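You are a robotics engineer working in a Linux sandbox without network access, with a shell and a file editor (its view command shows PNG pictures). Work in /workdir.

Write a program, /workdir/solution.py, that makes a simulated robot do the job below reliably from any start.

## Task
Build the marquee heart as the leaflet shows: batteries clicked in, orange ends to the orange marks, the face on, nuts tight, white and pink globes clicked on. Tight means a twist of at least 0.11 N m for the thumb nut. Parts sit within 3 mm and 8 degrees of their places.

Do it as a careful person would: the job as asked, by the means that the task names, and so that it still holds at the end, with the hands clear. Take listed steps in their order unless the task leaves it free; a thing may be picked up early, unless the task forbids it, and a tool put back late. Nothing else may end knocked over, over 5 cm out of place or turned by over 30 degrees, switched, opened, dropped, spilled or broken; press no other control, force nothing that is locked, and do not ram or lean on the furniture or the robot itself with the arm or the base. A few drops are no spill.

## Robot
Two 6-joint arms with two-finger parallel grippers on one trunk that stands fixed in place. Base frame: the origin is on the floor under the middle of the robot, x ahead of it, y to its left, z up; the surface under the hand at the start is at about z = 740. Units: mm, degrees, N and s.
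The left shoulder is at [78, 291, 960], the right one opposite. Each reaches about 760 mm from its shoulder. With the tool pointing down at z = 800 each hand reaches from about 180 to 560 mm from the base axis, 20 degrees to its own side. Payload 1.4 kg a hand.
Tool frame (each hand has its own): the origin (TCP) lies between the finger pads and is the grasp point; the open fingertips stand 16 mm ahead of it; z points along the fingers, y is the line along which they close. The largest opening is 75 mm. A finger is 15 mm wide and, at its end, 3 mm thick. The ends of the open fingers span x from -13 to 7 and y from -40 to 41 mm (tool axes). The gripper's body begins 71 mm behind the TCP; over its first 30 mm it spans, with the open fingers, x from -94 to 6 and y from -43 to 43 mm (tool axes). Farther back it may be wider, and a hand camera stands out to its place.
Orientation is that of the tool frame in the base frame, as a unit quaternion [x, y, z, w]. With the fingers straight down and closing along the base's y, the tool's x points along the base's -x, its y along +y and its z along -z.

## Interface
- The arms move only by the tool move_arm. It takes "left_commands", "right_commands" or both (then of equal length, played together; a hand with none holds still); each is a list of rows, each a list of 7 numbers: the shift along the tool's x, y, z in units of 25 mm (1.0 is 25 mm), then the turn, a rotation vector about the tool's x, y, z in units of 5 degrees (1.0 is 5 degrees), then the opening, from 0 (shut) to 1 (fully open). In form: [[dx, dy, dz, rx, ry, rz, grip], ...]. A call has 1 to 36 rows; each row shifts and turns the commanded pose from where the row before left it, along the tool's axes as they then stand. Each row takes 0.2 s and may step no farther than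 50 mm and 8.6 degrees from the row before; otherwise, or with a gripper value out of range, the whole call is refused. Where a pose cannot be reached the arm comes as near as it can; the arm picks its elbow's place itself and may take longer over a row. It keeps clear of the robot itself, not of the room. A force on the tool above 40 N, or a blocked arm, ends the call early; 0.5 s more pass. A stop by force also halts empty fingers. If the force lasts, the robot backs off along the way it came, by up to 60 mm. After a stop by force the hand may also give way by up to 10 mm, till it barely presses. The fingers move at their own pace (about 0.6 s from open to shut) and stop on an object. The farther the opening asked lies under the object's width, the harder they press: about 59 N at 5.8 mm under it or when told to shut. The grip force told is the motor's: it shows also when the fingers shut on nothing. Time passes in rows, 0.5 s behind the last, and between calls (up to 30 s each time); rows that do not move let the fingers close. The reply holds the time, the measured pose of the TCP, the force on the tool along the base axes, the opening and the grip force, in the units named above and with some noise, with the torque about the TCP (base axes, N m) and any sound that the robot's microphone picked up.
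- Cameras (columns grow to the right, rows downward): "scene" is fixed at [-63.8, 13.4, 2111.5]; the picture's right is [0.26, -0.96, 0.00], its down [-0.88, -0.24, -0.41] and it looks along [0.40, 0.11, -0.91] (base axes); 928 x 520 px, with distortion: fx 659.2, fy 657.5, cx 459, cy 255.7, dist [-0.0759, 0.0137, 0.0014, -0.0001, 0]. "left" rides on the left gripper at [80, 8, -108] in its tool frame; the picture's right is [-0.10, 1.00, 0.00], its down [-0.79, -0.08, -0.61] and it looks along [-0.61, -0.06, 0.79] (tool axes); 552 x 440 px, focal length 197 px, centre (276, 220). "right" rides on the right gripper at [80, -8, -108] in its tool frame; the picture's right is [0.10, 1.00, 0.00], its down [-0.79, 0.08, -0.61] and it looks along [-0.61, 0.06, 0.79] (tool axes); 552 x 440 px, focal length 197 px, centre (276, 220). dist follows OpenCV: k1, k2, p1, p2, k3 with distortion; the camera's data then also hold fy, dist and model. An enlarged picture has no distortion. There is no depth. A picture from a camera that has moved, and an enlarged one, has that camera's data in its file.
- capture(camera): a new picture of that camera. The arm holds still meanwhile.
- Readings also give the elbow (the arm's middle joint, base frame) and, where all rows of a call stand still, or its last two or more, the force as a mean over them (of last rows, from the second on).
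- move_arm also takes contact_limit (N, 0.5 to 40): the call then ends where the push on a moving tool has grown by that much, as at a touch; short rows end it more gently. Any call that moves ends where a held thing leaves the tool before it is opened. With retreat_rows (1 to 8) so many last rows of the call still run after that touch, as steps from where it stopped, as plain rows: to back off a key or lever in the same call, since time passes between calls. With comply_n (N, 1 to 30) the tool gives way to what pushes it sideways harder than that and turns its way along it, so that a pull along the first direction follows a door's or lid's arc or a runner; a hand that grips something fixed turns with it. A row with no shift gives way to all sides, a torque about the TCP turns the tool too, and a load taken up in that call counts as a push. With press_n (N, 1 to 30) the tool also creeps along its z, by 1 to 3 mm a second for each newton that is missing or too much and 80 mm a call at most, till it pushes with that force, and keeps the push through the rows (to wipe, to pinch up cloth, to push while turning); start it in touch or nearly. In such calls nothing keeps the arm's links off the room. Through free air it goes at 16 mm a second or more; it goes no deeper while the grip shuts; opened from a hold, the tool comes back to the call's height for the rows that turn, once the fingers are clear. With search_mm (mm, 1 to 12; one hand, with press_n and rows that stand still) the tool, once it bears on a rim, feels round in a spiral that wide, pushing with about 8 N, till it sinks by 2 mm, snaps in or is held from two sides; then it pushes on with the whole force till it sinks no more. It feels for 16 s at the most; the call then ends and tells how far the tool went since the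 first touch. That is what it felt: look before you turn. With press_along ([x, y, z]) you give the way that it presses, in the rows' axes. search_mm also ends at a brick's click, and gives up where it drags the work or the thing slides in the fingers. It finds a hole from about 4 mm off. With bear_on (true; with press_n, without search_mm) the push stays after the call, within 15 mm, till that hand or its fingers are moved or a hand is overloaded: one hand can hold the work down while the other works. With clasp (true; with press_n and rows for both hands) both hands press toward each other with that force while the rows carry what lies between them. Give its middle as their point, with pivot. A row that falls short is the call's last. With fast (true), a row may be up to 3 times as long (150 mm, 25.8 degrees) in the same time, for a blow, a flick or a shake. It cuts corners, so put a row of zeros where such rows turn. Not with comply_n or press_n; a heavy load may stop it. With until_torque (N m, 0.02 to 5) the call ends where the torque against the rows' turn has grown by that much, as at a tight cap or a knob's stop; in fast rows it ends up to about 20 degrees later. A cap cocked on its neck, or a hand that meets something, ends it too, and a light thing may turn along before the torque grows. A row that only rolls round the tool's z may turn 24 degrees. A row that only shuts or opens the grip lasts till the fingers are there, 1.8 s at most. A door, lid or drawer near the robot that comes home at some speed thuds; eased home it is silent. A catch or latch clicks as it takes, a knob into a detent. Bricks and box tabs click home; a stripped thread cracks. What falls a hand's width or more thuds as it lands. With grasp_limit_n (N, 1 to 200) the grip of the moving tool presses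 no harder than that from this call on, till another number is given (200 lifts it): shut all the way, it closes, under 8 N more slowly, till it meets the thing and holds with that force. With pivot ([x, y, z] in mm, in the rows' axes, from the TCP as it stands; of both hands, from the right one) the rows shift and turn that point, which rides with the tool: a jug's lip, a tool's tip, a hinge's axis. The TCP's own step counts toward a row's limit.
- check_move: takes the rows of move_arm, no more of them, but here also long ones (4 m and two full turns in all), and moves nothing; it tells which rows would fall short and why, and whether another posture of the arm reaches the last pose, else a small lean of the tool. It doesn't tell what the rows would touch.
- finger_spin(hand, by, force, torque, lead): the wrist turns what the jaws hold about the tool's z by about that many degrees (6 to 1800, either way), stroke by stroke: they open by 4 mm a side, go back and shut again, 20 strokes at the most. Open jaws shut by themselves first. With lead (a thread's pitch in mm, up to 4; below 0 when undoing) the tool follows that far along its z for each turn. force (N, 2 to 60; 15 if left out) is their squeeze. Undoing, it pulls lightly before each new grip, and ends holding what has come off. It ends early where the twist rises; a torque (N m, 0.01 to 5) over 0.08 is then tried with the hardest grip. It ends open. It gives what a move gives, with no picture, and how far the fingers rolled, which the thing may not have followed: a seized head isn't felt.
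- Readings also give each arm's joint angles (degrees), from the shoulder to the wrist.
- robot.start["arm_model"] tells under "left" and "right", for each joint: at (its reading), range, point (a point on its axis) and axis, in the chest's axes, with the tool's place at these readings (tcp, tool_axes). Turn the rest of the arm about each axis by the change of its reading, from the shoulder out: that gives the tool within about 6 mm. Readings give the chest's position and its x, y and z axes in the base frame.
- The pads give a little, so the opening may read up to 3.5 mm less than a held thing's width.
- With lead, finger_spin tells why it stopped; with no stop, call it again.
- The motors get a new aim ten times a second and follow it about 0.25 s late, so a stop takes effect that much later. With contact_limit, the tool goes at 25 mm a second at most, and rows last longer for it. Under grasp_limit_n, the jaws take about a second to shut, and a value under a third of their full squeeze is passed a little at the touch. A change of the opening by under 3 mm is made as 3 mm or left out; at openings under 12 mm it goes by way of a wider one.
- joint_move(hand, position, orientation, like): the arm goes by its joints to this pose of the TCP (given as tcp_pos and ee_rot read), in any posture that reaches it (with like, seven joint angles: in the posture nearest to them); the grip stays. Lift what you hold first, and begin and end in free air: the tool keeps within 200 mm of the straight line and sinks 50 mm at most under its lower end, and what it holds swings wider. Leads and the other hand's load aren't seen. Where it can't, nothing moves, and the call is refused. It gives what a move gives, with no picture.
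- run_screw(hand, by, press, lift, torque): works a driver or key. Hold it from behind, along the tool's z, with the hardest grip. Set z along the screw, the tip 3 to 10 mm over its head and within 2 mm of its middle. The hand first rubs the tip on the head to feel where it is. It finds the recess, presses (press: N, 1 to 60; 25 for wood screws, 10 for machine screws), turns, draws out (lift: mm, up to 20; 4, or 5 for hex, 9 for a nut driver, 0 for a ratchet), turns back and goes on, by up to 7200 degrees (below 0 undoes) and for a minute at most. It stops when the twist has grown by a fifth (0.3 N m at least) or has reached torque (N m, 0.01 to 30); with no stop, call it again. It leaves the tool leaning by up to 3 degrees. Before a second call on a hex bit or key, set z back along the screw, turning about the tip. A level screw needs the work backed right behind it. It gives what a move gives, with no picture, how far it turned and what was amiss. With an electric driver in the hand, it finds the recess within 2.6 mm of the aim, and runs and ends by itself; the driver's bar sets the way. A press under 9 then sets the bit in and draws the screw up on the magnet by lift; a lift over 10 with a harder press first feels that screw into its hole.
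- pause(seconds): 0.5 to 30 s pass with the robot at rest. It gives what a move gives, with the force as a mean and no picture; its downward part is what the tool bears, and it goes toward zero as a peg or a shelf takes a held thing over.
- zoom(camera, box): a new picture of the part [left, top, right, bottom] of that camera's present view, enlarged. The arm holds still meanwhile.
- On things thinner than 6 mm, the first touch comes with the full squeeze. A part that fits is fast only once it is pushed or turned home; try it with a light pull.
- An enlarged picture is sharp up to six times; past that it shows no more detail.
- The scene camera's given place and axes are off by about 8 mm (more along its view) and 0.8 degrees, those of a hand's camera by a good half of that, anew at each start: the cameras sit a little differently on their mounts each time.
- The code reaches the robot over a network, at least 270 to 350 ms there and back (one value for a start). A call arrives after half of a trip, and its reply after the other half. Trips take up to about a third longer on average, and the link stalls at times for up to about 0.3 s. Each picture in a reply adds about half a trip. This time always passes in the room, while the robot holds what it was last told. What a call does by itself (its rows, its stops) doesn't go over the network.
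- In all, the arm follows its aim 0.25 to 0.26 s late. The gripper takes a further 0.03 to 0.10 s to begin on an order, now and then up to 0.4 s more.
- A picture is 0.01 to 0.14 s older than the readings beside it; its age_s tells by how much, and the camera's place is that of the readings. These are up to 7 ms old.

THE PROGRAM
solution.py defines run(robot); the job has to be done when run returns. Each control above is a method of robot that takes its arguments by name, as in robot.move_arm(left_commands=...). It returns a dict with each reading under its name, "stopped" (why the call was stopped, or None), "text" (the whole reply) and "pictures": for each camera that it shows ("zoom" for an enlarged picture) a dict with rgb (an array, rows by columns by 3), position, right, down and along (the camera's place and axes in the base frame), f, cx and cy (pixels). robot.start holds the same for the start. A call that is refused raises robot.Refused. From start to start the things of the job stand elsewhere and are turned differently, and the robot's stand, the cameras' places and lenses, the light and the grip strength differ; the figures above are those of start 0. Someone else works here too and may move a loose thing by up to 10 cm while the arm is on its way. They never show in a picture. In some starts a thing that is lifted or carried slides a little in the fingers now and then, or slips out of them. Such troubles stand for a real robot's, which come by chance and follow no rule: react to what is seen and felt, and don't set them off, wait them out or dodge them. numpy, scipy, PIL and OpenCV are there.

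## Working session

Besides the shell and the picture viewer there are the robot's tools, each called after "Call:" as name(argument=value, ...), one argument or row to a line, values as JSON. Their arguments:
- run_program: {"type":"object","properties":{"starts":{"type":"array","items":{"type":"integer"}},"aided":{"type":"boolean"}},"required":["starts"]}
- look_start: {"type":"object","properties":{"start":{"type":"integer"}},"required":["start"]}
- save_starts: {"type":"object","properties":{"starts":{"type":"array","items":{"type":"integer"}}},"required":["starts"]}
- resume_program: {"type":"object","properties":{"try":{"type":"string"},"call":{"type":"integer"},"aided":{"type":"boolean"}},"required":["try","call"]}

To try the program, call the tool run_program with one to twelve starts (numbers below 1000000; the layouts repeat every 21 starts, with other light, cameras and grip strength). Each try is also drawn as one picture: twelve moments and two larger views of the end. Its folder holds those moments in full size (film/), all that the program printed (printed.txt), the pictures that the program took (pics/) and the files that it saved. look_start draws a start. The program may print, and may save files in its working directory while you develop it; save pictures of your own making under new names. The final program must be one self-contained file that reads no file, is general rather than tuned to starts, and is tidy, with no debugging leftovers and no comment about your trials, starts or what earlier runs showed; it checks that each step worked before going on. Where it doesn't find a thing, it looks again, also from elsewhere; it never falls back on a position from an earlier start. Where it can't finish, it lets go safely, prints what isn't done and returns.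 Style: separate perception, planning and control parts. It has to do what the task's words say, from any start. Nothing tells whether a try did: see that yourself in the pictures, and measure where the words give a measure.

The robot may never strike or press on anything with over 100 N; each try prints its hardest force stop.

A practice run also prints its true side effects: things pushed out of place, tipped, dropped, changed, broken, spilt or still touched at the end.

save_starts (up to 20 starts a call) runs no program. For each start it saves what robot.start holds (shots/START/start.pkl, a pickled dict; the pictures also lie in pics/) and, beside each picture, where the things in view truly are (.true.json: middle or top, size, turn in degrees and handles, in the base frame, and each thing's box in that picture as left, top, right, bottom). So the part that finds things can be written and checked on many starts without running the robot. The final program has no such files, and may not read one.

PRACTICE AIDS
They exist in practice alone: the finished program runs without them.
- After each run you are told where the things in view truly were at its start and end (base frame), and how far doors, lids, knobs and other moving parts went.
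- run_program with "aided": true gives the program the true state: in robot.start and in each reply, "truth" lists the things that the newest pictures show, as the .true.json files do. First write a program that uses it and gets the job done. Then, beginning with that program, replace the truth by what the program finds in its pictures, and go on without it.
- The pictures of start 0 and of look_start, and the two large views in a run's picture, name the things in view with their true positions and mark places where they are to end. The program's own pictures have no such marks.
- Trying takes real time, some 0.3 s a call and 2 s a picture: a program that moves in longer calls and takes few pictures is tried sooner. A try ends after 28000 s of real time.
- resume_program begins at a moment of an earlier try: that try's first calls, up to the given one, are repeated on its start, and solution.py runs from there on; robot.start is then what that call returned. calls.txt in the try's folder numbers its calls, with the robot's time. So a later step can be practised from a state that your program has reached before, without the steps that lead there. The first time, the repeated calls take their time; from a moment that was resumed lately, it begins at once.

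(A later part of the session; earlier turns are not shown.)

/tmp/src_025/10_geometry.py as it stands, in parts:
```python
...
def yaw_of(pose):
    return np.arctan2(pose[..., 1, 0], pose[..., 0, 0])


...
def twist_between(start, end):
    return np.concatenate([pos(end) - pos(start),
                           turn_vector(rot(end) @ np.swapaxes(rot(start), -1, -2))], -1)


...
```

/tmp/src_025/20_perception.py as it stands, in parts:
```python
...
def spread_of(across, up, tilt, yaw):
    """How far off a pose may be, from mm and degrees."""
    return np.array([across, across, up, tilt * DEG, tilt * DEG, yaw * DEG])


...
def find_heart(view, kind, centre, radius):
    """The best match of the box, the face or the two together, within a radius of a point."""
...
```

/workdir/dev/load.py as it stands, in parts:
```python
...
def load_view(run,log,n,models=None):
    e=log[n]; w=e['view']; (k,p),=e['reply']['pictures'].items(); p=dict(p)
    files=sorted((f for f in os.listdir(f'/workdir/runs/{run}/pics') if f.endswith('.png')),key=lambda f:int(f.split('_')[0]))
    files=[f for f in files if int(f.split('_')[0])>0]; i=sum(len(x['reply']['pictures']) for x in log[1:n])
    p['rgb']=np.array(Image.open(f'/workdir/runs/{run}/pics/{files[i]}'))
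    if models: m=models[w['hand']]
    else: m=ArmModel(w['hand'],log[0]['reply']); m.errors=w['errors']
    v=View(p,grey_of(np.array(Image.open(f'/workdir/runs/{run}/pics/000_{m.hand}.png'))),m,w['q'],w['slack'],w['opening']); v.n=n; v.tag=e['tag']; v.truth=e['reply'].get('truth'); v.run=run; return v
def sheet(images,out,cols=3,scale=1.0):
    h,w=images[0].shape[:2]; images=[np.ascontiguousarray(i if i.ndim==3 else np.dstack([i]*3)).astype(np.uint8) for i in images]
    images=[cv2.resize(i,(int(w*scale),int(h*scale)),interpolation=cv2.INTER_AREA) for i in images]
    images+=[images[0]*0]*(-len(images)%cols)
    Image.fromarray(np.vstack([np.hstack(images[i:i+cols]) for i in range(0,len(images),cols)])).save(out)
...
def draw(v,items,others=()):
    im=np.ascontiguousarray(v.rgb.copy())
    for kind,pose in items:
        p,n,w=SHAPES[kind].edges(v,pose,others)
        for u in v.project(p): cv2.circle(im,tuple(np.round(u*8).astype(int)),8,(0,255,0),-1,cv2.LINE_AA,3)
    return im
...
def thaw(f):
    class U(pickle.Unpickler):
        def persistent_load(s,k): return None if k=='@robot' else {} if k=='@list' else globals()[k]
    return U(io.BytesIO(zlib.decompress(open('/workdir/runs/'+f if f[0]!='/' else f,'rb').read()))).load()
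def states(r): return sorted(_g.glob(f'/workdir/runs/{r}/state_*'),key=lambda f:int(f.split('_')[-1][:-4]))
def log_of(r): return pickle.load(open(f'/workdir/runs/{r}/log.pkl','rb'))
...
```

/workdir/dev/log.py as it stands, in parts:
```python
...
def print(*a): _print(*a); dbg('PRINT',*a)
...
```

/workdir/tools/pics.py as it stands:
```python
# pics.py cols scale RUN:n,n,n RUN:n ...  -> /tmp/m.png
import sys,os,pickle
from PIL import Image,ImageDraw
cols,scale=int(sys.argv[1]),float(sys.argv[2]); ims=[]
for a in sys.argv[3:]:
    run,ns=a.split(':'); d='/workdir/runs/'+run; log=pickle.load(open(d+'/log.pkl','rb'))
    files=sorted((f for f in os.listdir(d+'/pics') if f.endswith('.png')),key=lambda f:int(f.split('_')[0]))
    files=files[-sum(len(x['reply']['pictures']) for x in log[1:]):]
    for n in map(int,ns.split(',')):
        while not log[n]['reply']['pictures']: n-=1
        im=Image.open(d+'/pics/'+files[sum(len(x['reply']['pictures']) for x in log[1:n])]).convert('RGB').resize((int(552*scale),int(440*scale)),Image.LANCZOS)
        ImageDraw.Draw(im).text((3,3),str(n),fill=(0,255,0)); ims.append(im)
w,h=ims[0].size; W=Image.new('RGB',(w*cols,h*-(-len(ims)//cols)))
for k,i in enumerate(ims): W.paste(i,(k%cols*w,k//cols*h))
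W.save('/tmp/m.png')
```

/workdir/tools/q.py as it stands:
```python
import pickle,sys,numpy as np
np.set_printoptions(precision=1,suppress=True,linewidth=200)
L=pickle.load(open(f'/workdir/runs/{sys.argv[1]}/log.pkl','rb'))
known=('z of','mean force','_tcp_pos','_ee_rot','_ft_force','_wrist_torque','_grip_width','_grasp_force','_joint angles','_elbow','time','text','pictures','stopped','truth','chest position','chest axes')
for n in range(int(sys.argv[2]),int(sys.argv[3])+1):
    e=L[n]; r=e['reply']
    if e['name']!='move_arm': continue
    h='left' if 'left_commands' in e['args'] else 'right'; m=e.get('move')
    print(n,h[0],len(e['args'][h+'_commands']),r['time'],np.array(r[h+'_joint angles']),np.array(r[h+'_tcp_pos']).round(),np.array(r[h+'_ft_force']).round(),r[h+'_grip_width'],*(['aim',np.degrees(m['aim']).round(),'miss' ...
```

View /tmp/m.png

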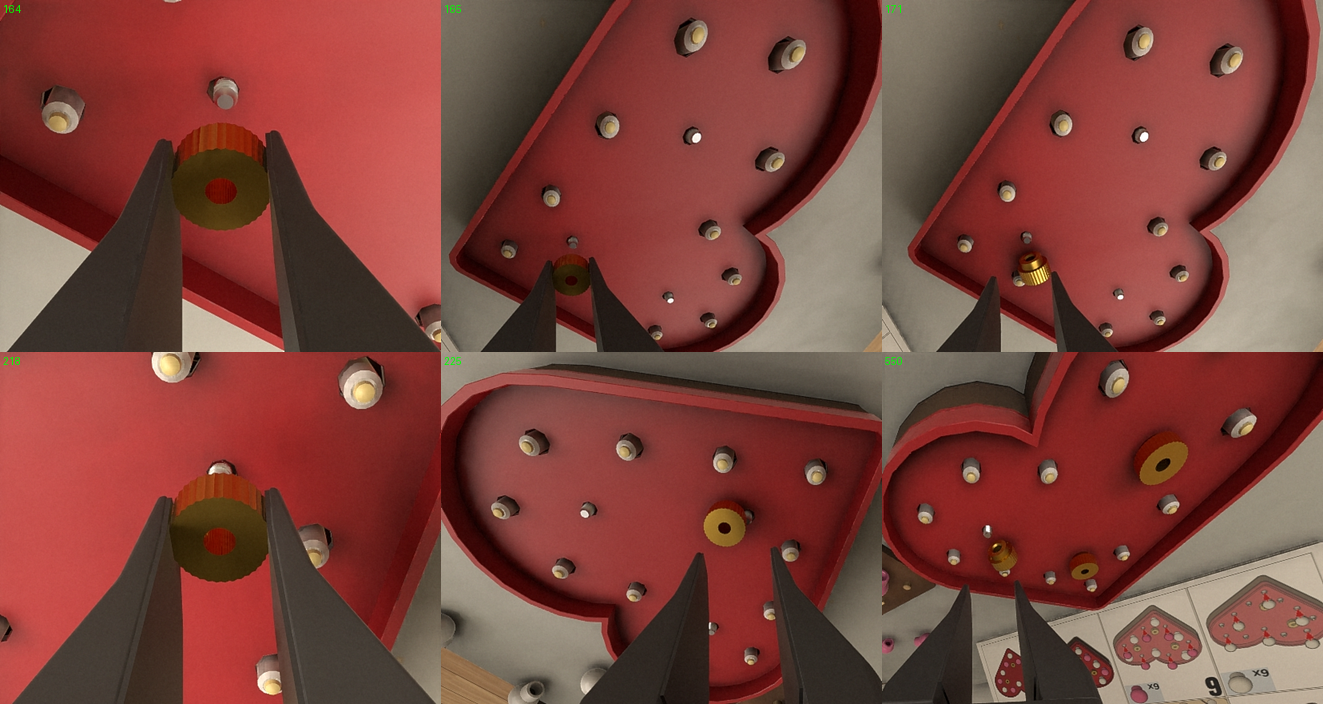

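```bash
cd /workdir && grep -B12 -A6 "FAILED the box isn't" runs/025_start535/dbg.txt | grep -v PRINT | cut -c1-150; echo ======; grep -B12 -A1 "FAILED it has slid" runs/025_start525/dbg.txt | grep -v PRINT | cut -c1-160
```

```text
[159] measure heart [-0.07  0.58 -0.17 -0.11  0.26  0.04] q0.93 n292
[160] inspect [ 0.2 -0.7  0.8 -0.1  0.1 -0.1] true [464.0, -10.0, 775.0] tilt 0 yaw -90.0
[160] ===== nut 1 call 160 t 332.8
[160] plan nut R pick [601.4 -75.6 758.9] ax [ 0.5  -0.   -0.87] place [396.3 128.9 760.4] ax [ 0.38  0.32 -0.87] rest az 1
[163] refresh nut True [603.5 -75.4 750. ] ax [0.01 0.01 1.  ] q0.99 1 
[163] plan nut R pick [602.9 -79.2 759.8] ax [ 0.05  0.36 -0.93] place [427.6  -9.1 790.4] ax [-0.13  0.36 -0.92] last
[166] refresh nut True [609.2 -75.3 749.1] ax [0.01 0.01 1.  ] q0.96 2 
[169] settle [-0.1  -0.13  0.73] [ 0.01 -0.1  -0.01]
[170] fingers 0 -> 20.0 25.7
[172] hold [-0.9  1.1 11.3] ax [ 0.36 -0.01 -0.93] q1.00 n82 
[174] hold [-0.8  1.1 11. ] ax [ 0.36 -0.01 -0.93] q1.00 n82 
[175] measure heart [-10.17  -4.3   -5.1    0.05  -0.11  -0.21] q0.44 n225
[175] FAILED the box isn't where it was < measure_box offer screw_nut_on persist do _do2 build run run <module>
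[176] fingers 0 -> 20.0 25.5
[180] hold [-1.   1.2 11.5] ax [ 0.35 -0.01 -0.94] q1.00 n82 
[183] fingers 31.0 -> 30.4 0.1
[185] refresh nut True [612.1 -72.9 748.5] ax [-0.01 -0.02  1.  ] q1.00 1 
[187] plan nut R pick [ 316.1 -197.9  761.3] ax [ 0.  0. -1.] place [392.4 -17.1 791.2] ax [ 0.  0. -1.] last
[189] refresh nut True [ 315.7 -199.   750.3] ax [-0.01 -0.01  1.  ] q1.00 1 
[189] plan nut R pick [ 315.6 -199.1  760.8] ax [ 0.01  0.01 -1.  ] place [392.4 -17.1 791.2] ax [ 0.  0. -1.] last
[191] refresh nut True [ 317.2 -198.   753. ] ax [-0.   -0.01  1.  ] q0.99 2 
[194] settle [ 0.08 -0.84  0.26] [-0.02  0.05  0.2 ]
[195] fingers 0 -> 19.6 26.2
[197] hold [ 0.7  1.1 12.8] ax [-0.    0.01 -1.  ] q0.91 n132 
[199] hold [ 0.7  1.1 12.8] ax [-0.    0.01 -1.  ] q0.98 n133 
[200] measure heart [-3.61  0.56 -0.11  0.03  0.09  0.02] q0.05 n247
[200] FAILED the box isn't where it was < measure_box offer screw_nut_on persist do _do2 build run run <module>
[201] fingers 0 -> 19.6 25.6
[204] hold [ 0.6  1.1 12.9] ax [-0.    0.01 -1.  ] q0.91 n133 
[207] fingers 31.0 -> 30.4 0.1
[209] refresh nut True [ 315.3 -198.   749.7] ax [-0.   -0.01  1.  ] q0.99 1 
[211] plan nut R pick [ 314.4 -244.7  760.7] ax [-0.02  0.13 -0.99] place [425.3  -6.9 791.1] ax [-0.06  0.12 -0.99] last
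======
[824] hold [ 0.7 -0.3  9.5] ax [-0.79  0.01 -0.62] q0.89 n87 true [412.0, 182.0, 791.0] tilt 76 yaw 16.0
[826] hold [ 0.8 -0.4  9.2] ax [-0.78 -0.   -0.62] q0.84 n87 true [423.0, 327.0, 779.0] tilt 15 yaw 130.0
[829] fingers 35.0 -> 34.8 0.0
[831] refresh white globe True [440.1 325.5 758.8] ax [ 0. -0.  1.] q0.93 1 true [428.0, 326.0, 756.0] tilt 0 yaw 130.0
[831] plan white globe L pick [433.7 327.7 764.1] ax [ 0.67 -0.22 -0.71] place [642.4 183.2 795.7] ax [ 0.7  -0.11 -0.71] last
[831] plan white globe L pick [433.7 327.7 764.1] ax [ 0.67 -0.22 -0.71] place [642.4 183.2 795.7] ax [ 0.7  -0.11 -0.71] last
[833] refresh white globe True [440.4 325.2 758.8] ax [ 0.01 -0.    1.  ] q0.93 2 true [428.0, 326.0, 756.0] tilt 0 yaw 130.0
[835] settle [-0.85  0.57 -0.31] [-0.17  0.05  0.08]
[836] fingers 0 -> 23.5 20.8
[838] hold [-2.5 -0.3  9.6] ax [-0.72 -0.   -0.69] q0.88 n89 true [431.0, 326.0, 799.0] tilt 1 yaw 130.0
[840] hold [-2.6 -0.3  9.6] ax [-0.97 -0.04 -0.26] q0.94 n90 true [635.0, 185.0, 813.0] tilt 0 yaw 139.0
[841] measure heart [-1.07  0.79 -0.86 -0.38  0.11 -0.13] q1.00 n131
[841] FAILED it has slid too far in the fingers < offer <genexpr> click_in persist do _do2 build run run <module>
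--
[861] hold [-1.9  0.6  8. ] ax [ 0.71  0.   -0.7 ] q0.93 n55 true [469.0, 32.0, 789.0] tilt 75 yaw 49.0
[863] hold [-2.2  0.6  8.8] ax [ 0.71  0.   -0.7 ] q0.97 n55 true [400.0, 100.0, 779.0] tilt 8 yaw 156.0
[866] fingers 35.0 -> 35.0 0.0
[868] refresh white globe True [413.2 103.6 761.2] ax [ 0.04 -0.01  1.  ] q1.00 1 true [402.0, 104.0, 756.0] tilt 0 yaw 156.0
[868] plan white globe L pick [407.1 105.8 766.7] ax [ 0.64 -0.23 -0.73] place [641.3 183.9 795.7] ax [ 0.7  -0.11 -0.71] last
[869] plan white globe L pick [407.1 105.8 766.7] ax [ 0.64 -0.23 -0.73] place [641.3 183.9 795.7] ax [ 0.7  -0.11 -0.71] last
[871] refresh white globe True [413.3 102.4 759.7] ax [ 0.02 -0.01  1.  ] q0.98 2 true [402.0, 104.0, 756.0] tilt 0 yaw 156.0
[874] settle [-0.54 -0.09 -1.1 ] [-0.1   0.07 -0.05]
[875] fingers 0 -> 23.5 23.5
[877] hold [-0.5 -0.2  9.8] ax [-0.99 -0.02 -0.15] q0.97 n88 true [402.0, 104.0, 796.0] tilt 0 yaw 156.0
[879] hold [-0.6 -0.3  9.9] ax [-0.99 -0.03 -0.15] q0.78 n89 true [634.0, 184.0, 813.0] tilt 2 yaw 166.0
[880] measure heart [-0.09 -0.51 -0.84 -0.29  0.08 -0.02] q0.99 n131
[880] FAILED it has slid too far in the fingers < offer <genexpr> click_in persist do _do2 build run run <module>
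```

```bash
cd /workdir && grep -B62 -A16 "FAILED it doesn't find its seat" runs/025_start543/dbg.txt | grep -v "PRINT" | awk '!/ offset /||prev~/push/{print} {prev=$0}' | cut -c1-140
```

```text
[1009] fingers 0 -> 23.3 24.9
[1011] hold [-2.1 -0.5  9.9] ax [ 0.64 -0.02 -0.77] q1.00 n55 true [387.0, -207.0, 798.0] tilt 81 yaw 91.0
[1013] hold [-2.2 -0.6 10. ] ax [ 0.64 -0.02 -0.77] q1.00 n54 true [383.0, -324.0, 779.0] tilt 6 yaw -103.0
[1016] fingers 35.0 -> 35.4 0.1
[1018] refresh pink globe True [ 387.1 -325.7  758.6] ax [ 0. -0.  1.] q1.00 1 true [387.0, -324.0, 756.0] tilt 0 yaw -103.0
[1018] plan pink globe R pick [ 382.9 -322.8  765.5] ax [ 0.41 -0.28 -0.87] place [497.7  44.1 797.3] ax [ 0.28  0.41 -0.87] last
[1018] plan pink globe R pick [ 382.9 -322.8  765.5] ax [ 0.41 -0.28 -0.87] place [497.7  44.1 797.3] ax [ 0.28  0.41 -0.87] last
[1020] refresh pink globe True [ 387.5 -325.6  760.6] ax [ 0.01 -0.    1.  ] q1.00 2 true [387.0, -324.0, 756.0] tilt 0 yaw -103.0
[1023] settle [ 0.   -0.24 -0.41] [ 0.27 -0.02 -0.06]
[1024] fingers 0 -> 23.1 24.8
[1026] hold [-1.5 -0.5  9.5] ax [-0.51  0.01 -0.86] q0.96 n80 true [387.0, -326.0, 796.0] tilt 1 yaw -104.0
[1028] hold [-1.4 -0.5  9.4] ax [-0.51  0.01 -0.86] q0.94 n82 true [501.0, 47.0, 812.0] tilt 1 yaw -13.0
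[1029] measure heart [ 0.54  4.52 -2.35 -0.07  0.21 -0.1 ] q0.63 n119
[1032] push [ 0.  0. -3.  0.  0.  0.] off [1.8 0.3 0.1] F [-1.3  0.3  3.2] M [-0.01  0.01 -0.02] w 23.1
[1032] offset [1.9 0.3 8.6]
[1034] hold [-1.4 -0.6  9.3] ax [-0.51  0.01 -0.86] q0.89 n81 true [499.0, 50.0, 804.0] tilt 0 yaw -13.0
[1035] measure heart [-0.04  0.94 -1.74  0.03  0.16  0.06] q0.70 n103
[1038] push [ 0.  0. -3.  0.  0.  0.] off [ 0.9  1.  -0. ] F [1.9 1.3 2.3] M [0.03 0.02 0.01] w 23.1
[1038] offset [1.  1.1 8.2]
[1040] hold [-1.3 -0.5  9.3] ax [-0.52  0.01 -0.86] q0.97 n81 true [499.0, 52.0, 808.0] tilt 1 yaw -13.0
[1041] measure heart [-0.42 -0.21 -1.82  0.06  0.15  0.08] q0.66 n112
[1045] push [ 0.  0. -3.  0.  0.  0.] off [1.3 0.4 0. ] F [-3.2 -2.1  3. ] M [ 0.04 -0.08  0.01] w 23.1
[1045] offset [1.5 0.4 7.9]
[1047] hold [-1.3 -0.6  9.2] ax [-0.52  0.01 -0.85] q0.92 n81 true [499.0, 51.0, 806.0] tilt 1 yaw -13.0
[1048] measure heart [ 0.4   0.29 -1.74 -0.03  0.08 -0.14] q0.69 n107
[1051] push [ 0.  0. -3.  0.  0.  0.] off [ 2.1  1.6 -0.1] F [-1.4 -1.3  2.5] M [ 0.06 -0.03  0.  ] w 23.1
[1051] offset [2.3 1.7 7.9]
[1053] hold [-1.3 -0.5  9.3] ax [-0.52  0.01 -0.85] q0.98 n81 true [500.0, 53.0, 808.0] tilt 1 yaw -13.0
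[1054] measure heart [ 0.13 -0.45 -1.9  -0.07 -0.06 -0.19] q0.68 n102
[1058] push [ 0.  0. -3.  0.  0.  0.] off [-0.  -0.3 -0.3] F [-2.3 -1.4  4. ] M [-0.02  0.    0.04] w 23.1
[1058] offset [ 0.  -0.4  7.5]
[1060] hold [-1.4 -0.5  9.3] ax [-0.52  0.01 -0.85] q0.96 n81 true [499.0, 52.0, 807.0] tilt 1 yaw -13.0
[1061] measure heart [ 0.42  0.01 -1.91  0.02  0.12  0.18] q0.66 n107
[1064] push [ 0.  0. -3.  0.  0.  0.] off [0.7 0.9 0.3] F [-2.  -0.8  3.4] M [ 0.    0.   -0.01] w 23.1
[1064] offset [0.9 1.  8.2]
[1066] hold [-1.4 -0.5  9.3] ax [-0.52  0.01 -0.85] q0.88 n81 true [498.0, 51.0, 805.0] tilt 1 yaw -14.0
[1067] measure heart [-0.39  0.76 -1.73 -0.06  0.01 -0.09] q0.63 n106
[1070] push [ 0.  0. -3.  0.  0.  0.] off [-0.6 -0.5 -0. ] F [0.7 1.2 4.1] M [-0.08  0.08 -0.04] w 23.1
[1070] offset [-0.6 -0.6  7.6]
[1072] hold [-1.4 -0.4  9.5] ax [-0.53  0.01 -0.85] q0.96 n83 true [500.0, 53.0, 810.0] tilt 1 yaw -13.0
[1073] measure heart [ 0.28 -1.32 -1.74  0.04  0.12  0.06] q0.70 n99
[1077] push [ 0.  0. -3.  0.  0.  0.] off [ 1.9  1.4 -0. ] F [0.7 1.3 3.8] M [-0.03  0.04 -0.04] w 23.1
[1077] offset [2.1 1.5 7.6]
[1078] FAILED it doesn't find its seat < offer <genexpr> click_in persist do _do2 build run run <module>
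[1079] fingers 0 -> 23.1 25.1
[1082] hold [-1.6 -0.5  9.6] ax [-0.53  0.01 -0.85] q0.95 n81 true [386.0, -324.0, 780.0] tilt 1 yaw -104.0
[1085] fingers 35.0 -> 35.1 0.0
[1087] refresh pink globe True [ 389.  -326.8  759.9] ax [ 0.02 -0.01  1.  ] q1.00 1 true [387.0, -325.0, 756.0] tilt 0 yaw -104.0
[1087] plan pink globe R pick [ 483.  -216.8  768.7] ax [ 0.23 -0.04 -0.97] place [ 524.3 -323.   761.1] ax [ 0.  0. -1.] rest az 0
[1089] refresh pink globe True [ 487.5 -214.3  760.9] ax [ 0.86 -0.51 -0.02] q0.94 1 true [484.0, -212.0, 760.0] tilt 91 yaw 58.0
[1089] plan pink globe R pick [ 486.7 -214.   769.4] ax [-0.02 -0.   -1.  ] place [ 524.3 -323.   761.1] ax [ 0.  0. -1.] rest az 0
[1091] refresh pink globe True [ 487.2 -214.6  761. ] ax [ 0.87 -0.49 -0.04] q0.94 2 true [484.0, -212.0, 760.0] tilt 91 yaw 58.0
[1093] settle [-0.42 -0.33 -1.  ] [-0.13  0.41  0.05]
[1094] fingers 0 -> 23.1 24.7
[1096] hold [-1.4 -0.4  8.7] ax [-0.96 -0.27  0.01] q0.99 n78 true [484.0, -213.0, 799.0] tilt 90 yaw 56.0
[1098] hold [-1.6 -0.5  8.8] ax [-0.96 -0.28  0.01] q1.00 n77 true [525.0, -323.0, 779.0] tilt 89 yaw -29.0
[1101] fingers 35.0 -> 35.1 0.1
[1103] refresh pink globe True [ 525.9 -325.1  751.9] ax [-0.53 -0.85 -0.01] q0.98 1 true [527.0, -321.0, 752.0] tilt 91 yaw -34.0
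[1103] plan pink globe R pick [ 524.1 -328.   759.8] ax [ 0.27  0.43 -0.86] place [326.  187.8 764. ] ax [ 0.65  0.46 -0.61] rest az 1
```

```bash
cd /workdir && python tools/pics.py 3 0.8 025_start535:175,186,200 025_start525:838,840,877 025_start543:1029,1035,1041; python - <<'P'
import pickle
L=pickle.load(open('/workdir/runs/025_start535/log.pkl','rb'))
for n in (159,175,186,200,210,225): print(n,L[n]['name'],[(t['centre'],t['yaw']) for t in L[n]['reply'].get('truth',[]) if 'box' in t['name']])
P
grep "^\[2[12][0-9]\] measure" runs/025_start535/dbg.txt; sed -n 41,100p dev/load.py
```

```text
159 zoom [([465.0, -10.0, 758.0], -90.0)]
175 zoom [([465.0, -10.0, 758.0], -90.0)]
186 move_arm [([465.0, -10.0, 758.0], -90.0)]
200 zoom [([465.0, -10.0, 758.0], -90.0)]
210 move_arm [([465.0, -10.0, 758.0], -90.0)]
225 move_arm [([465.0, -10.0, 758.0], -90.0)]
[224] measure heart [ 0.66  0.27 -0.29  0.14  0.39 -0.07] q0.99 n253
            if s.share>0.5: S[v.tag].append(s)
    P=calibrate(list(M.values()),list(S.values()))
    for v in V: v.place()
    S={k:[fit([v],SHAPES[k],p,spread_of(3,3,1,1)) for v in V if v.tag==k] for k,p in zip(S,P)}
    P=calibrate(list(M.values()),list(S.values()))
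    for v in V: v.place()
    return log,M,V,S,P,raw
def cal_run(r):
    log,M,V=load_run(r); E,P=pickle.load(open('/workdir/dev/CAL.pkl','rb'))[r]
    for h in M: M[h].errors=E[h]
    for v in V: v.place()
    return log,M,V,P
CRUNS=[r for r in RUNS if not r.endswith('t8')]
import io,zlib,re
def thaw(f):
    class U(pickle.Unpickler):
        def persistent_load(s,k): return None if k=='@robot' else {} if k=='@list' else globals()[k]
    return U(io.BytesIO(zlib.decompress(open('/workdir/runs/'+f if f[0]!='/' else f,'rb').read()))).load()
def states(r): return sorted(_g.glob(f'/workdir/runs/{r}/state_*'),key=lambda f:int(f.split('_')[-1][:-4]))
def log_of(r): return pickle.load(open(f'/workdir/runs/{r}/log.pkl','rb'))
def unpack(d):
    m=ArmModel(d['w']['hand'],d['start']); m.errors=d['w']['errors']; w=d['w']
    return View(dict(d['p'],rgb=np.array(Image.open(d['file']))),d['tint'],m,w['q'],w['slack'],w['opening'])
```

View /tmp/m.png

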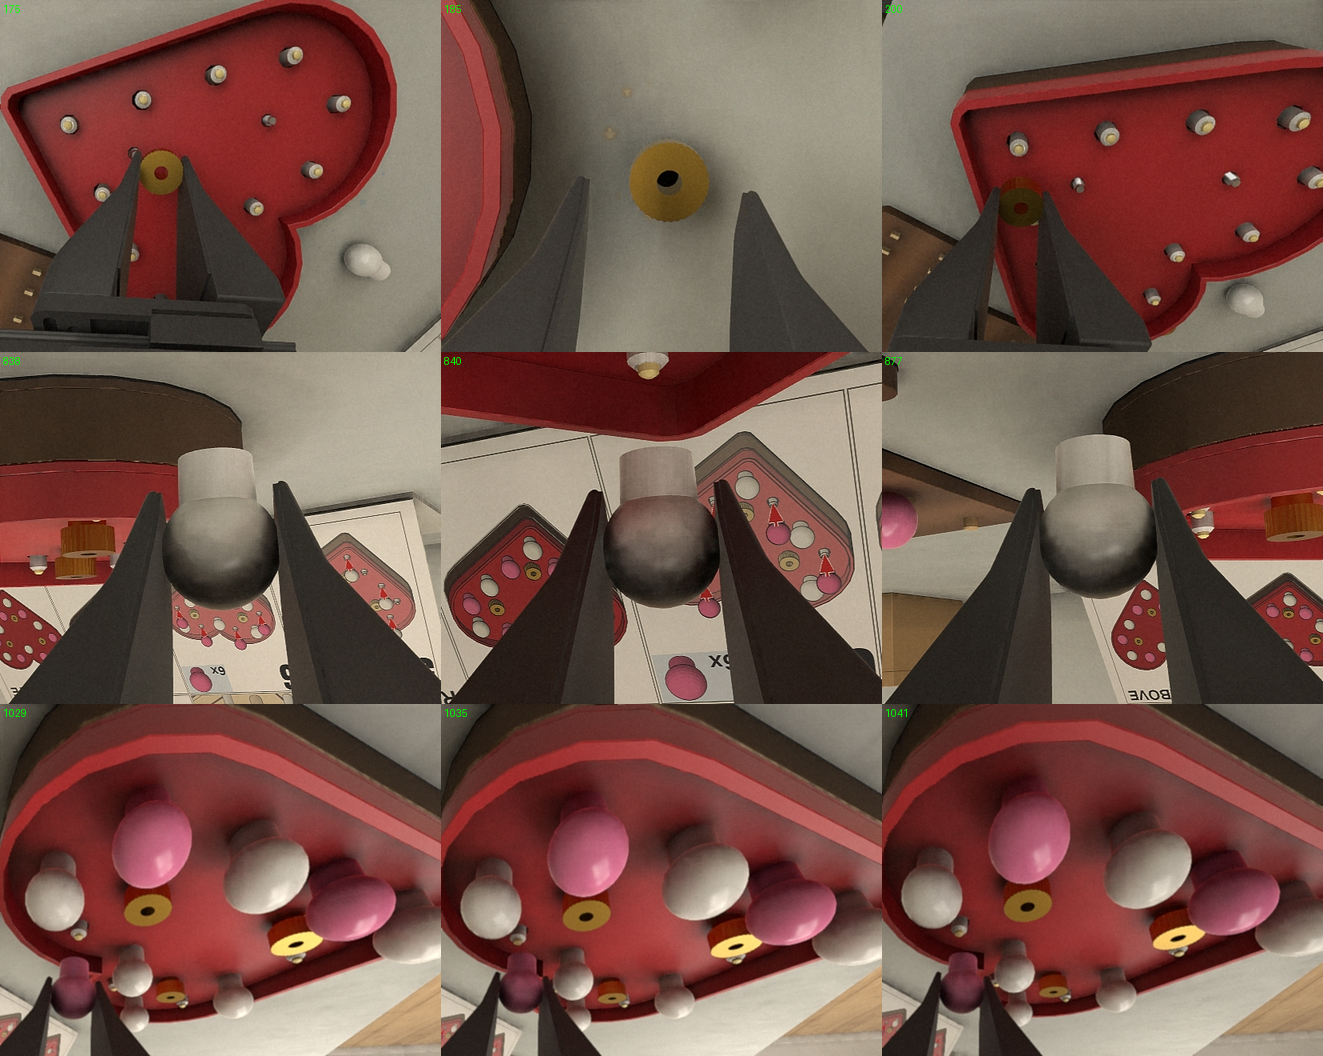

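```bash
cd /workdir && cat > /tmp/t18.py <<'P'
exec(open('/workdir/dev/load.py').read())
r='025_start535'; L=log_of(r); j=thaw([s for s in states(r) if s.endswith('_160.bin')][0]); S=j.scene
for m in j.models: print(m.hand,(m.errors/m.SPREAD).round(1))
print('box',S.box.centre,yaw_of(S.box.pose)/DEG)
ims=[]
for n in (159,175,187,200,211,224):
    v=load_view(r,L,n); s=find_heart(v,'heart',S.box.centre,120)
    s2=fit([v],SHAPES['heart'],S.box.pose,spread_of(5,1.5,.3,3),(),(9,6,4,2,1))
    print(n,v.model.hand,np.degrees(v.q).round(),'free',twist_between(S.box.pose,s.pose)/[1,1,1,DEG,DEG,DEG],round(s.share,2),'local',twist_between(S.box.pose,s2.pose)[:3],round(s2.share,2))
    ims.append(draw(v,[('heart',S.box.pose)]))
sheet(ims,'/tmp/m.png',3,.8)
for n in range(41,83):
    if 'view' in L[n]:
        v=load_view(r,L,n,{m.hand:m for m in j.models}); s=find_heart(v,'box',S.box.centre,120)
        if s.share>.3: print(n,v.model.hand,np.degrees(v.q).round(),twist_between(S.box.pose,s.pose)/[1,1,1,DEG,DEG,DEG],round(s.share,2))
P
timeout 550 python /tmp/t18.py
```

```text
left [-0.3 -0.1  0.3 -0.1  1.  -1.1 -0.3  0.3 -0.9 -0.2 -0.5  0.2  0.8  0.7  0.5 -0.2 -0.5  0.6 -0.1 -0.4 -0.9 -0.1]
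right [ 0.1  0.6 -0.2  1.3  0.9  1.4 -0.3  0.5  0.5 -0.3 -0.1 -0.2 -0.1 -0.2 -0.3  0.2  0.5 -0.6 -0.2  0.1 -1.2  0. ]
box [459.19  -5.19 740.  ] -89.67524362192388
159 left [-47.  43.  69.  60.   6. 107.] free [-0.32 -0.05 -0.26 -0.2   0.56 -0.04] 0.93 local [-0.21 -0.03 -0.31] 0.92
175 right [26. 47. 83. 43. 22. 93.] free [-11.96  -4.55  -8.14  -0.74   2.44  -0.05] 0.93 local [-10.17  -4.3   -5.1 ] 0.44
187 right [ 21.  54.  48.  78.  19. 106.] free [-33.81 -11.56 -21.4   -2.12   5.64   0.14] 1.0 local [-6.91 -0.72  0.51] 0.21
200 right [35. 41. 86. 48. -1. 91.] free [-1.53  0.16  0.29  0.17  0.62 -0.15] 0.94 local [-1.46  0.14  0.26] 0.95
211 right [22. 27. 93. 49. 18. 94.] free [-1.49 -0.29 -0.62  0.02  0.74  0.06] 1.0 local [-1.3  -0.28 -0.97] 1.0
224 right [35. 48. 74. 54. -1. 95.] free [-1.25  0.07 -0.18  0.13  0.62 -0.13] 0.98 local [-1.21  0.06 -0.18] 0.99
42 right [36. 38. 79. 42. -2.  6.] [ 0.2  -0.76 -0.15 -0.   -0.03 -0.15] 0.88
44 right [ 55.  61.  49.  65. -40.   9.] [  56.91   -6.93  -24.36    6.29   -1.35 -132.83] 0.31
46 right [  40.   60.   41.   79.   -0. -110.] [-1.13 -0.68  0.11  0.08  0.12 -0.18] 0.81
48 right [ 17.  65.  44.  78.  29. 105.] [ 0.29 -0.18  0.39  0.05  0.12 -0.09] 0.81
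50 right [  5.  39.  96.  38.  50. 112.] [-0.7  -0.62 -0.8  -0.05 -0.14 -0.1 ] 0.78
52 right [  9.  -4. 142.   4.  37. 112.] [-0.98  0.27  0.55 -0.07 -0.02 -0.04] 0.87
55 right [  46.   10.  150.  -29.  -13. -109.] [ 0.47 -1.37  0.21 -0.18  0.   -0.35] 0.84
57 right [ 57.  34. 108.  11. -33. -86.] [-0.57  0.21 -0.    0.04  0.1  -0.16] 0.92
60 left [-36.  39.  78.  42.   2.  -6.] [-0.62 -0.64 -0.06 -0.05  0.04 -0.13] 0.94
62 left [-57.  34. 109.  12.  33.  85.] [-0.31 -0.52  0.07 -0.03  0.02 -0.16] 0.95
64 left [-46.  10. 150. -29.  12. 109.] [-0.09  0.8  -0.13  0.02 -0.11 -0.02] 0.94
67 left [  -8.   -3.  142.    4.  -37. -111.] [-0.21 -0.73 -0.52 -0.1  -0.04 -0.1 ] 0.95
69 left [  -5.   39.   97.   37.  -50. -113.] [ 0.46 -0.16 -0.49 -0.06 -0.07 -0.1 ] 0.86
71 left [ -17.   64.   44.   79.  -30. -105.] [-1.23 -0.71 -0.14 -0.2   0.19 -0.16] 0.84
73 left [-30.  58.  44.  77. -20. 105.] [-0.19 -1.02  0.22 -0.23  0.03 -0.18] 0.83
75 left [-68.  54.  68.  66.  50. 109.] [-0.6  -0.08 -0.04  0.03 -0.03 -0.1 ] 0.83
```

View /tmp/m.png

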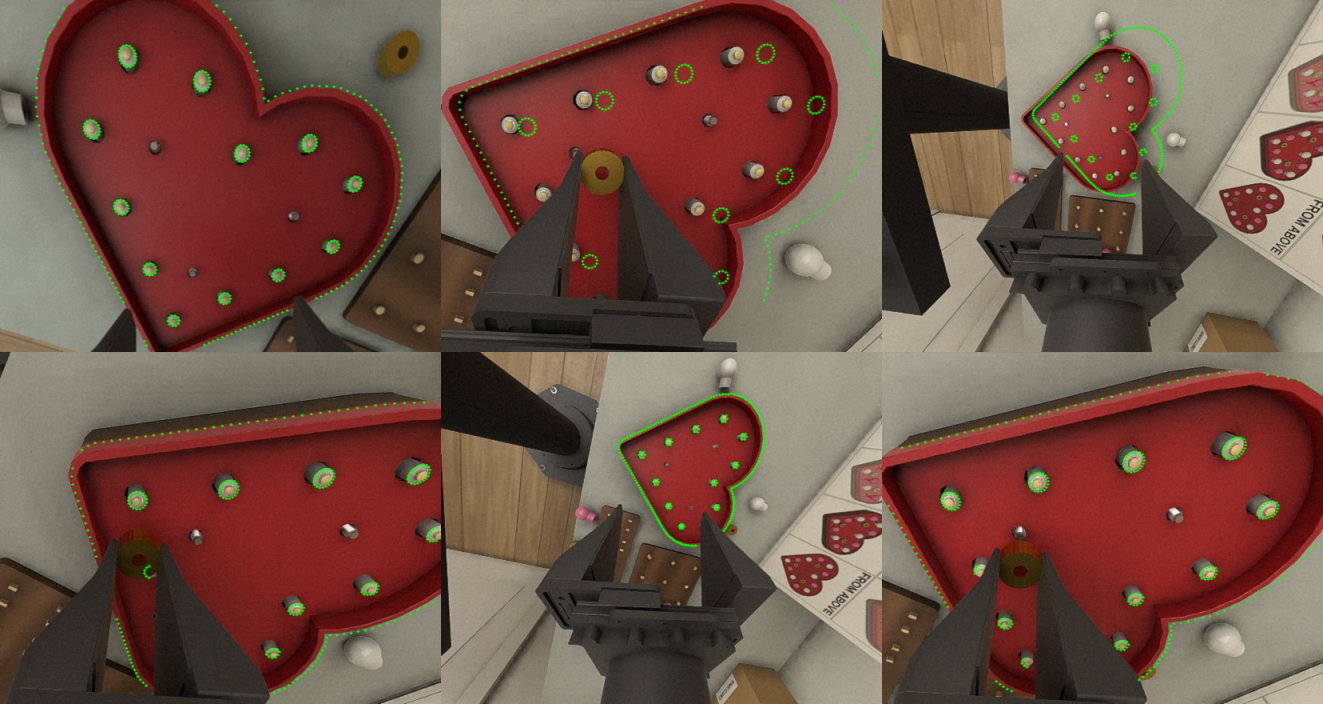

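```bash
cd /workdir && cat > /tmp/t19.py <<'P'
exec(open('/workdir/dev/load.py').read())
r='025_start535'; L=log_of(r)
for n in (43,44,45,46,47,48,161,162,163,164,165,166,173,174,175,176,184,185,186,187,188,189):
    e=L[n]
    if 'move' in e: print(n,'move',e['reply']['time'],np.degrees(e['move']['q']).round(1),'aim',np.degrees(e['move']['aim']).round(1),len(e['args'].get('right_commands',[])))
    if 'view' in e: print(n,'view',e['reply'].get('time'),np.degrees(e['view']['q']).round(1),[p.get('age_s') for p in e['reply']['pictures'].values()])
import glob
for d in sorted(glob.glob('/workdir/runs/02[45]_*')):
    L=log_of(d.split('/')[-1]); out=[]
    for n in range(1,len(L)):
        if 'view' in L[n] and 'move' in L[n-1] and L[n]['view']['hand']==L[n-1]['move']['hand']:
            dq=np.degrees(L[n]['view']['q']-L[n-1]['move']['q'])
            if abs(dq).max()>.6: out.append((n,int(np.argmax(abs(dq)))+1,round(float(dq[np.argmax(abs(dq))]),1)))
    print(d[-3:],len(out),out[:6])
P
timeout 550 python /tmp/t19.py
```

```text
43 move 65.3 [ 55.3  61.2  48.7  65.  -40.    8.9] aim [ 55.6  62.6  48.2  64.9 -40.5   8.9] 9
44 view None [ 55.3  61.1  48.7  65.  -40.    8.9] [0.028]
45 move 71.1 [  40.4   59.1   42.    79.1   -0.  -109.6] aim [  40.1   57.7   42.9   78.9    0.4 -109.8] 21
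46 view None [  40.4   59.6   41.2   79.4   -0.1 -109.5] [0.031]
47 move 80.3 [ 16.7  64.7  43.8  78.6  29.  104.8] aim [ 16.6  64.6  43.   79.2  29.4 104.8] 36
48 view None [ 16.8  64.5  44.1  78.4  29.1 104.9] [0.042]
161 move 341.1 [ 25.5 -16.3 108.2  75.7  -1.8   3.3] aim [ 25.5 -16.1 108.1  75.6  -1.9   2.9] 0
162 move 345.8 [ 20.3  56.8  58.   36.4  17.9 -54.6] aim [ 20.4  58.1  56.7  36.5  18.2 -55.1] 19
163 view None [ 20.3  57.   57.6  36.6  18.  -54.6] [0.024]
165 move 360.2 [ 13.4  74.8  34.   60.   19.2 109.2] aim [ 13.2  74.4  34.9  59.4  19.1 109.4] 17
166 view None [ 13.5  74.3  35.   59.3  19.2 109.4] [0.025]
173 move 373.8 [26.3 47.3 82.7 43.1 21.6 92.5] aim [26.5 47.9 83.6 42.6 21.7 92.5] 13
174 view None [26.4 47.2 83.1 42.8 21.7 92.6] [0.02]
175 view None [26.4 47.2 83.1 42.8 21.7 92.6] [0.035]
184 move 397.9 [ 13.1  76.   27.4  64.1  19.4 109.2] aim [ 13.1  76.1  27.   63.9  19.3 109.3] 7
185 view None [ 13.2  75.4  28.4  63.3  19.5 109.3] [0.031]
186 move 401.3 [ 21.   53.9  47.   78.9  19.  106.3] aim [ 21.   52.8  48.2  78.   18.9 105.8] 9
187 view None [ 21.1  53.6  47.6  78.3  19.1 106.4] [0.051]
188 move 405.3 [15.9 43.6 88.8 73.3 -8.2 88.5] aim [15.6 44.3 89.5 72.9 -8.5 88.2] 10
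189 view None [16.1 43.6 88.9 73.2 -8.1 88.6] [0.038]
420 20 [(54, 3, 0.8), (56, 3, 1.0), (69, 2, 0.6), (73, 3, 0.7), (85, 3, 0.9), (90, 3, 1.2)]
421 10 [(465, 3, 0.9), (471, 3, 0.9), (1664, 3, 0.8), (1667, 3, 0.6), (1845, 2, -0.8), (2027, 4, -0.8)]
422 9 [(52, 3, -0.7), (73, 3, -0.7), (134, 3, -0.6), (137, 3, -0.9), (139, 3, -0.9), (145, 3, -0.8)]
423 9 [(54, 3, -0.7), (102, 3, 0.8), (388, 3, 0.6), (395, 3, 0.7), (430, 3, 0.6), (437, 3, 0.6)]
425 12 [(73, 3, -0.8), (695, 3, 0.9), (705, 3, 0.7), (1202, 3, 0.7), (1204, 4, -0.8), (1318, 3, 0.6)]
428 4 [(44, 3, 0.6), (65, 3, 0.9), (139, 3, 0.7), (1991, 3, 0.6)]
429 13 [(46, 3, 0.9), (50, 3, -0.7), (154, 3, 1.0), (156, 3, 0.9), (339, 3, -0.7), (350, 3, 0.6)]
430 76 [(52, 3, -1.1), (71, 3, 1.2), (73, 3, 0.8), (90, 3, 0.7), (105, 3, 0.6), (335, 3, 0.9)]
432 20 [(44, 3, -0.7), (61, 3, 1.0), (77, 3, 0.9), (90, 3, 0.6), (100, 3, 0.7), (112, 3, 0.7)]
433 4 [(453, 3, 0.8), (668, 3, 1.5), (673, 3, 1.6), (1396, 3, -0.6)]
434 15 [(46, 3, -1.3), (48, 3, 0.7), (50, 3, 1.1), (71, 3, -0.8), (451, 3, 1.5), (453, 3, 1.3)]
438 1 [(140, 4, -1.5)]
525 25 [(54, 3, -0.9), (56, 3, -0.8), (69, 3, 0.7), (111, 3, 0.8), (121, 3, 0.7), (124, 3, 0.7)]
526 2 [(140, 3, -0.6), (692, 3, -0.7)]
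527 6 [(50, 3, 0.7), (52, 3, 1.1), (535, 3, 1.0), (540, 3, 0.8), (1212, 3, 0.8), (1217, 3, 0.9)]
528 13 [(81, 3, 0.7), (83, 3, 0.9), (91, 3, 1.4), (93, 3, 1.5), (95, 3, 1.2), (101, 3, 1.4)]
529 39 [(984, 3, 1.3), (1070, 3, 0.8), (1114, 3, 0.8), (1200, 3, 0.8), (1246, 3, 0.8), (1328, 3, 0.8)]
532 4 [(149, 3, -1.5), (155, 3, -1.5), (553, 3, -0.6), (901, 3, -0.8)]
535 27 [(46, 3, -0.8), (69, 4, -0.7), (71, 3, 1.6), (75, 3, -0.6), (79, 6, -0.7), (138, 3, 0.7)]
540 0 []
541 2 [(63, 3, 0.6), (68, 6, 0.7)]
542 11 [(63, 3, -0.6), (66, 3, 1.1), (68, 3, 0.8), (70, 4, -0.6), (78, 4, -0.6), (147, 3, 1.0)]
543 6 [(44, 3, 0.9), (46, 3, 0.6), (48, 3, 0.7), (63, 3, -0.8), (319, 3, 0.8), (594, 3, 0.8)]
544 11 [(44, 3, 0.7), (46, 3, 0.7), (56, 3, 1.5), (681, 3, 1.4), (687, 3, 1.4), (745, 3, 0.6)]
```

```bash
cd /workdir && cat > /tmp/t20.py <<'P'
exec(open('/workdir/dev/load.py').read())
import glob
num=lambda s:np.array(re.findall(r'-?\d+\.?\d*',s),float)
N=0
for d in sorted(glob.glob('/workdir/runs/02[345]_*')):
    if d[-3:] in('315','430'): continue
    L=log_of(d.split('/')[-1])
    for l in open(d+'/dbg.txt'):
        if 'measure heart' in l or 'measure box' in l:
            x=num(l); n=int(x[0]); N+=1
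            if abs(x[3])>2.6 or x[7]<.55:
                w=L[n]['view']; print(d[-3:],n,l.split()[2],w['hand'][0],x[1:4].round(1),x[7],int(x[8]),np.degrees(w['q']).round(),[p.get('age_s') for p in L[n]['reply']['pictures'].values()])
print(N)
P
timeout 550 python /tmp/t20.py | tail -50
```

```text
425 1306 heart r [ 0.5  0.4 -3. ] 0.73 133 [ 36.  50.  67.  34.   6. -19.] [0.037]
429 1153 heart r [ 0.7  1.2 -2.9] 0.81 113 [ 38.  53.  64.  33.  18. -34.] [0.116]
532 450 heart l [-6.7  2.6  2.7] 0.84 262 [-22.  25. 124.  -3.   1.  -1.] [0.079]
535 175 heart r [-10.2  -4.3  -5.1] 0.44 225 [26. 47. 83. 43. 22. 93.] [0.035]
535 200 heart r [-3.6  0.6 -0.1] 0.05 247 [35. 41. 86. 48. -1. 91.] [0.039]
3153
```

```bash
cd /workdir && python tools/q.py 025_start535 161 190 | cut -c1-220; python tools/q.py 025_start535 41 47 | cut -c1-200; python tools/pics.py 3 0.8 025_start535:44,166,174
```

```text
161 l 27 341.1 [-25.6 -16.3   0.  108.1  75.7  88.2  -3.3] [ 243.  384. 1021.] [2. 1. 2.] 75.2 aim [ 26. -16. 108.  76.  -2.   3.] miss [-2. -1.  1.] 
162 r 19 345.8 [ 20.3  56.8   0.   58.   36.4  72.  -54.6] [601. -82. 831.] [-4. -1. -0.] 75.2 aim [ 20.  58.  57.  37.  18. -55.] miss [-2.  1.  3.] 
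164 r 36 356.0 [15.1 68.7  0.  35.4 59.6 71.1 67.7] [580. -64. 840.] [-9. -2. -0.] 31.2 
165 r 17 360.2 [ 13.4  74.8   0.   34.   60.   70.8 109.2] [605. -74. 797.] [ 6.  1. -1.] 31.2 aim [ 13.  74.  35.  59.  19. 109.] miss [ -4.   2. -11.] 
167 r 3 362.8 [ 13.2  77.    0.   31.3  58.7  71.  109.2] [615. -73. 791.] [-10.  -2.   1.] 31.2 aim [ 13.  78.  30.  60.  19. 109.] miss [-0.  2.  3.] 
168 r 6 364.8 [ 13.1  80.    0.   31.5  55.4  70.9 109.3] [617. -75. 763.] [ 4.  1. -1.] 31.2 aim [ 13.  81.  31.  55.  19. 109.] miss [2. 0. 0.] 
169 r 2 366.0 [ 13.1  79.4   0.   32.4  55.5  70.9 109.3] [614. -74. 764.] [ 3.  0. -0.] 31.2 aim [ 13.  79.  32.  56.  19. 109.] miss [-0. -0.  1.] 
170 r 2 367.8 [ 13.1  78.9   0.   33.3  55.4  70.8 109.3] [612. -75. 764.] [ 1. -0.  0.] 20.0 
171 r 6 369.8 [ 13.2  76.8   0.   26.6  63.2  70.9 109.2] [617. -74. 813.] [-9. -3.  0.] 20.0 aim [ 13.  77.  27.  63.  19. 109.] miss [ 2.  1. 10.] 
173 r 13 373.8 [26.3 47.4  0.  82.7 43.1 68.4 92.5] [434.  -1. 816.] [2. 1. 1.] 20.0 aim [26. 48. 84. 43. 22. 92.] miss [ 3. -1.  1.] 
176 r 2 375.9 [26.3 47.4  0.  83.3 43.1 68.4 92.5] [431.  -3. 814.] [2. 1. 0.] 20.0 
177 r 5 377.7 [26.2 45.3  0.  81.5 47.5 68.4 92.4] [430.  -4. 836.] [-0. -1. -2.] 20.0 aim [26. 44. 81. 48. 22. 92.] miss [-2. -1. -3.] 
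178 r 36 387.9 [ 3.5 55.6  0.  40.5 69.8 76.  80.3] [ 589. -186.  922.] [-11.  -1.  -2.] 19.6 
179 r 9 390.5 [ 13.2  78.1   0.   29.8  59.3  71.  109.2] [615. -74. 787.] [-11.  -3.   2.] 19.6 aim [ 13.  79.  30.  59.  19. 110.] miss [ 1. -1. -1.] 
181 r 4 392.7 [ 13.4  79.4   0.   32.6  55.9  70.6 109.4] [611. -72. 763.] [7. 0. 1.] 19.6 aim [ 14.  79.  33.  56.  19. 109.] miss [-2.  0. -6.] 
182 r 3 394.1 [ 13.3  79.3   0.   32.9  55.8  70.6 109.4] [611. -73. 763.] [2. 1. 1.] 19.6 aim [ 13.  80.  33.  55.  19. 110.] miss [-2.  0.  1.] 
183 r 2 395.7 [ 13.3  79.3   0.   32.8  55.7  70.7 109.4] [612. -73. 763.] [ 4. -1.  1.] 30.4 
184 r 7 397.9 [ 13.1  76.    0.   27.5  64.1  70.6 109.2] [613. -74. 817.] [-7. -2. -1.] 30.4 aim [ 13.  76.  27.  64.  19. 109.] miss [0. 0. 9.] 
186 r 9 401.3 [ 21.   53.9   0.   47.   78.9  70.9 106.3] [491. -33. 911.] [9. 2. 1.] 74.8 aim [ 21.  53.  48.  78.  19. 106.] miss [-1.  2. -1.] 
188 r 10 405.3 [15.9 43.6  0.  88.7 73.3 98.2 88.5] [ 359. -194.  810.] [-0. -1.  1.] 74.8 aim [16. 44. 89. 73. -9. 88.] miss [1. 1. 2.] 
190 r 8 409.1 [ 12.6  14.7   0.  132.6  28.7  90.   75.9] [ 320. -198.  801.] [ 3.  2. -1.] 30.8 aim [ 13.  14. 133.  29.   0.  76.] miss [-1. -1. -3.] 
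41 r 13 62.0 [36.5 38.5  0.  78.5 41.8 92.1  6.3] [444. -18. 869.] [-2. -2. -0.] 75.2 aim [37. 39. 78. 42. -2.  6.] miss [-0. -2.  5.] 
43 r 9 65.3 [ 55.3  61.1   0.   48.7  65.  130.    8.9] [415.  34. 852.] [ 1. -1.  1.] 75.2 aim [ 56.  63.  48.  65. -40.   9.] miss [-0. -2.  4.] 
45 r 21 71.1 [  40.3   59.1    0.    42.    79.1   90.  -109.6] [477.   0. 867.] [ 2.  1. -1.] 75.2 aim [  40.   58.   43.   79.    0. -110.] miss [-2. -1. -5.] 
47 r 36 80.3 [ 16.7  64.6   0.   43.8  78.6  61.  104.8] [502. -44. 854.] [ 8.  3. -0.] 75.2 aim [ 17.  65.  43.  79.  29. 105.] miss [-1. -1. -6.] 
```

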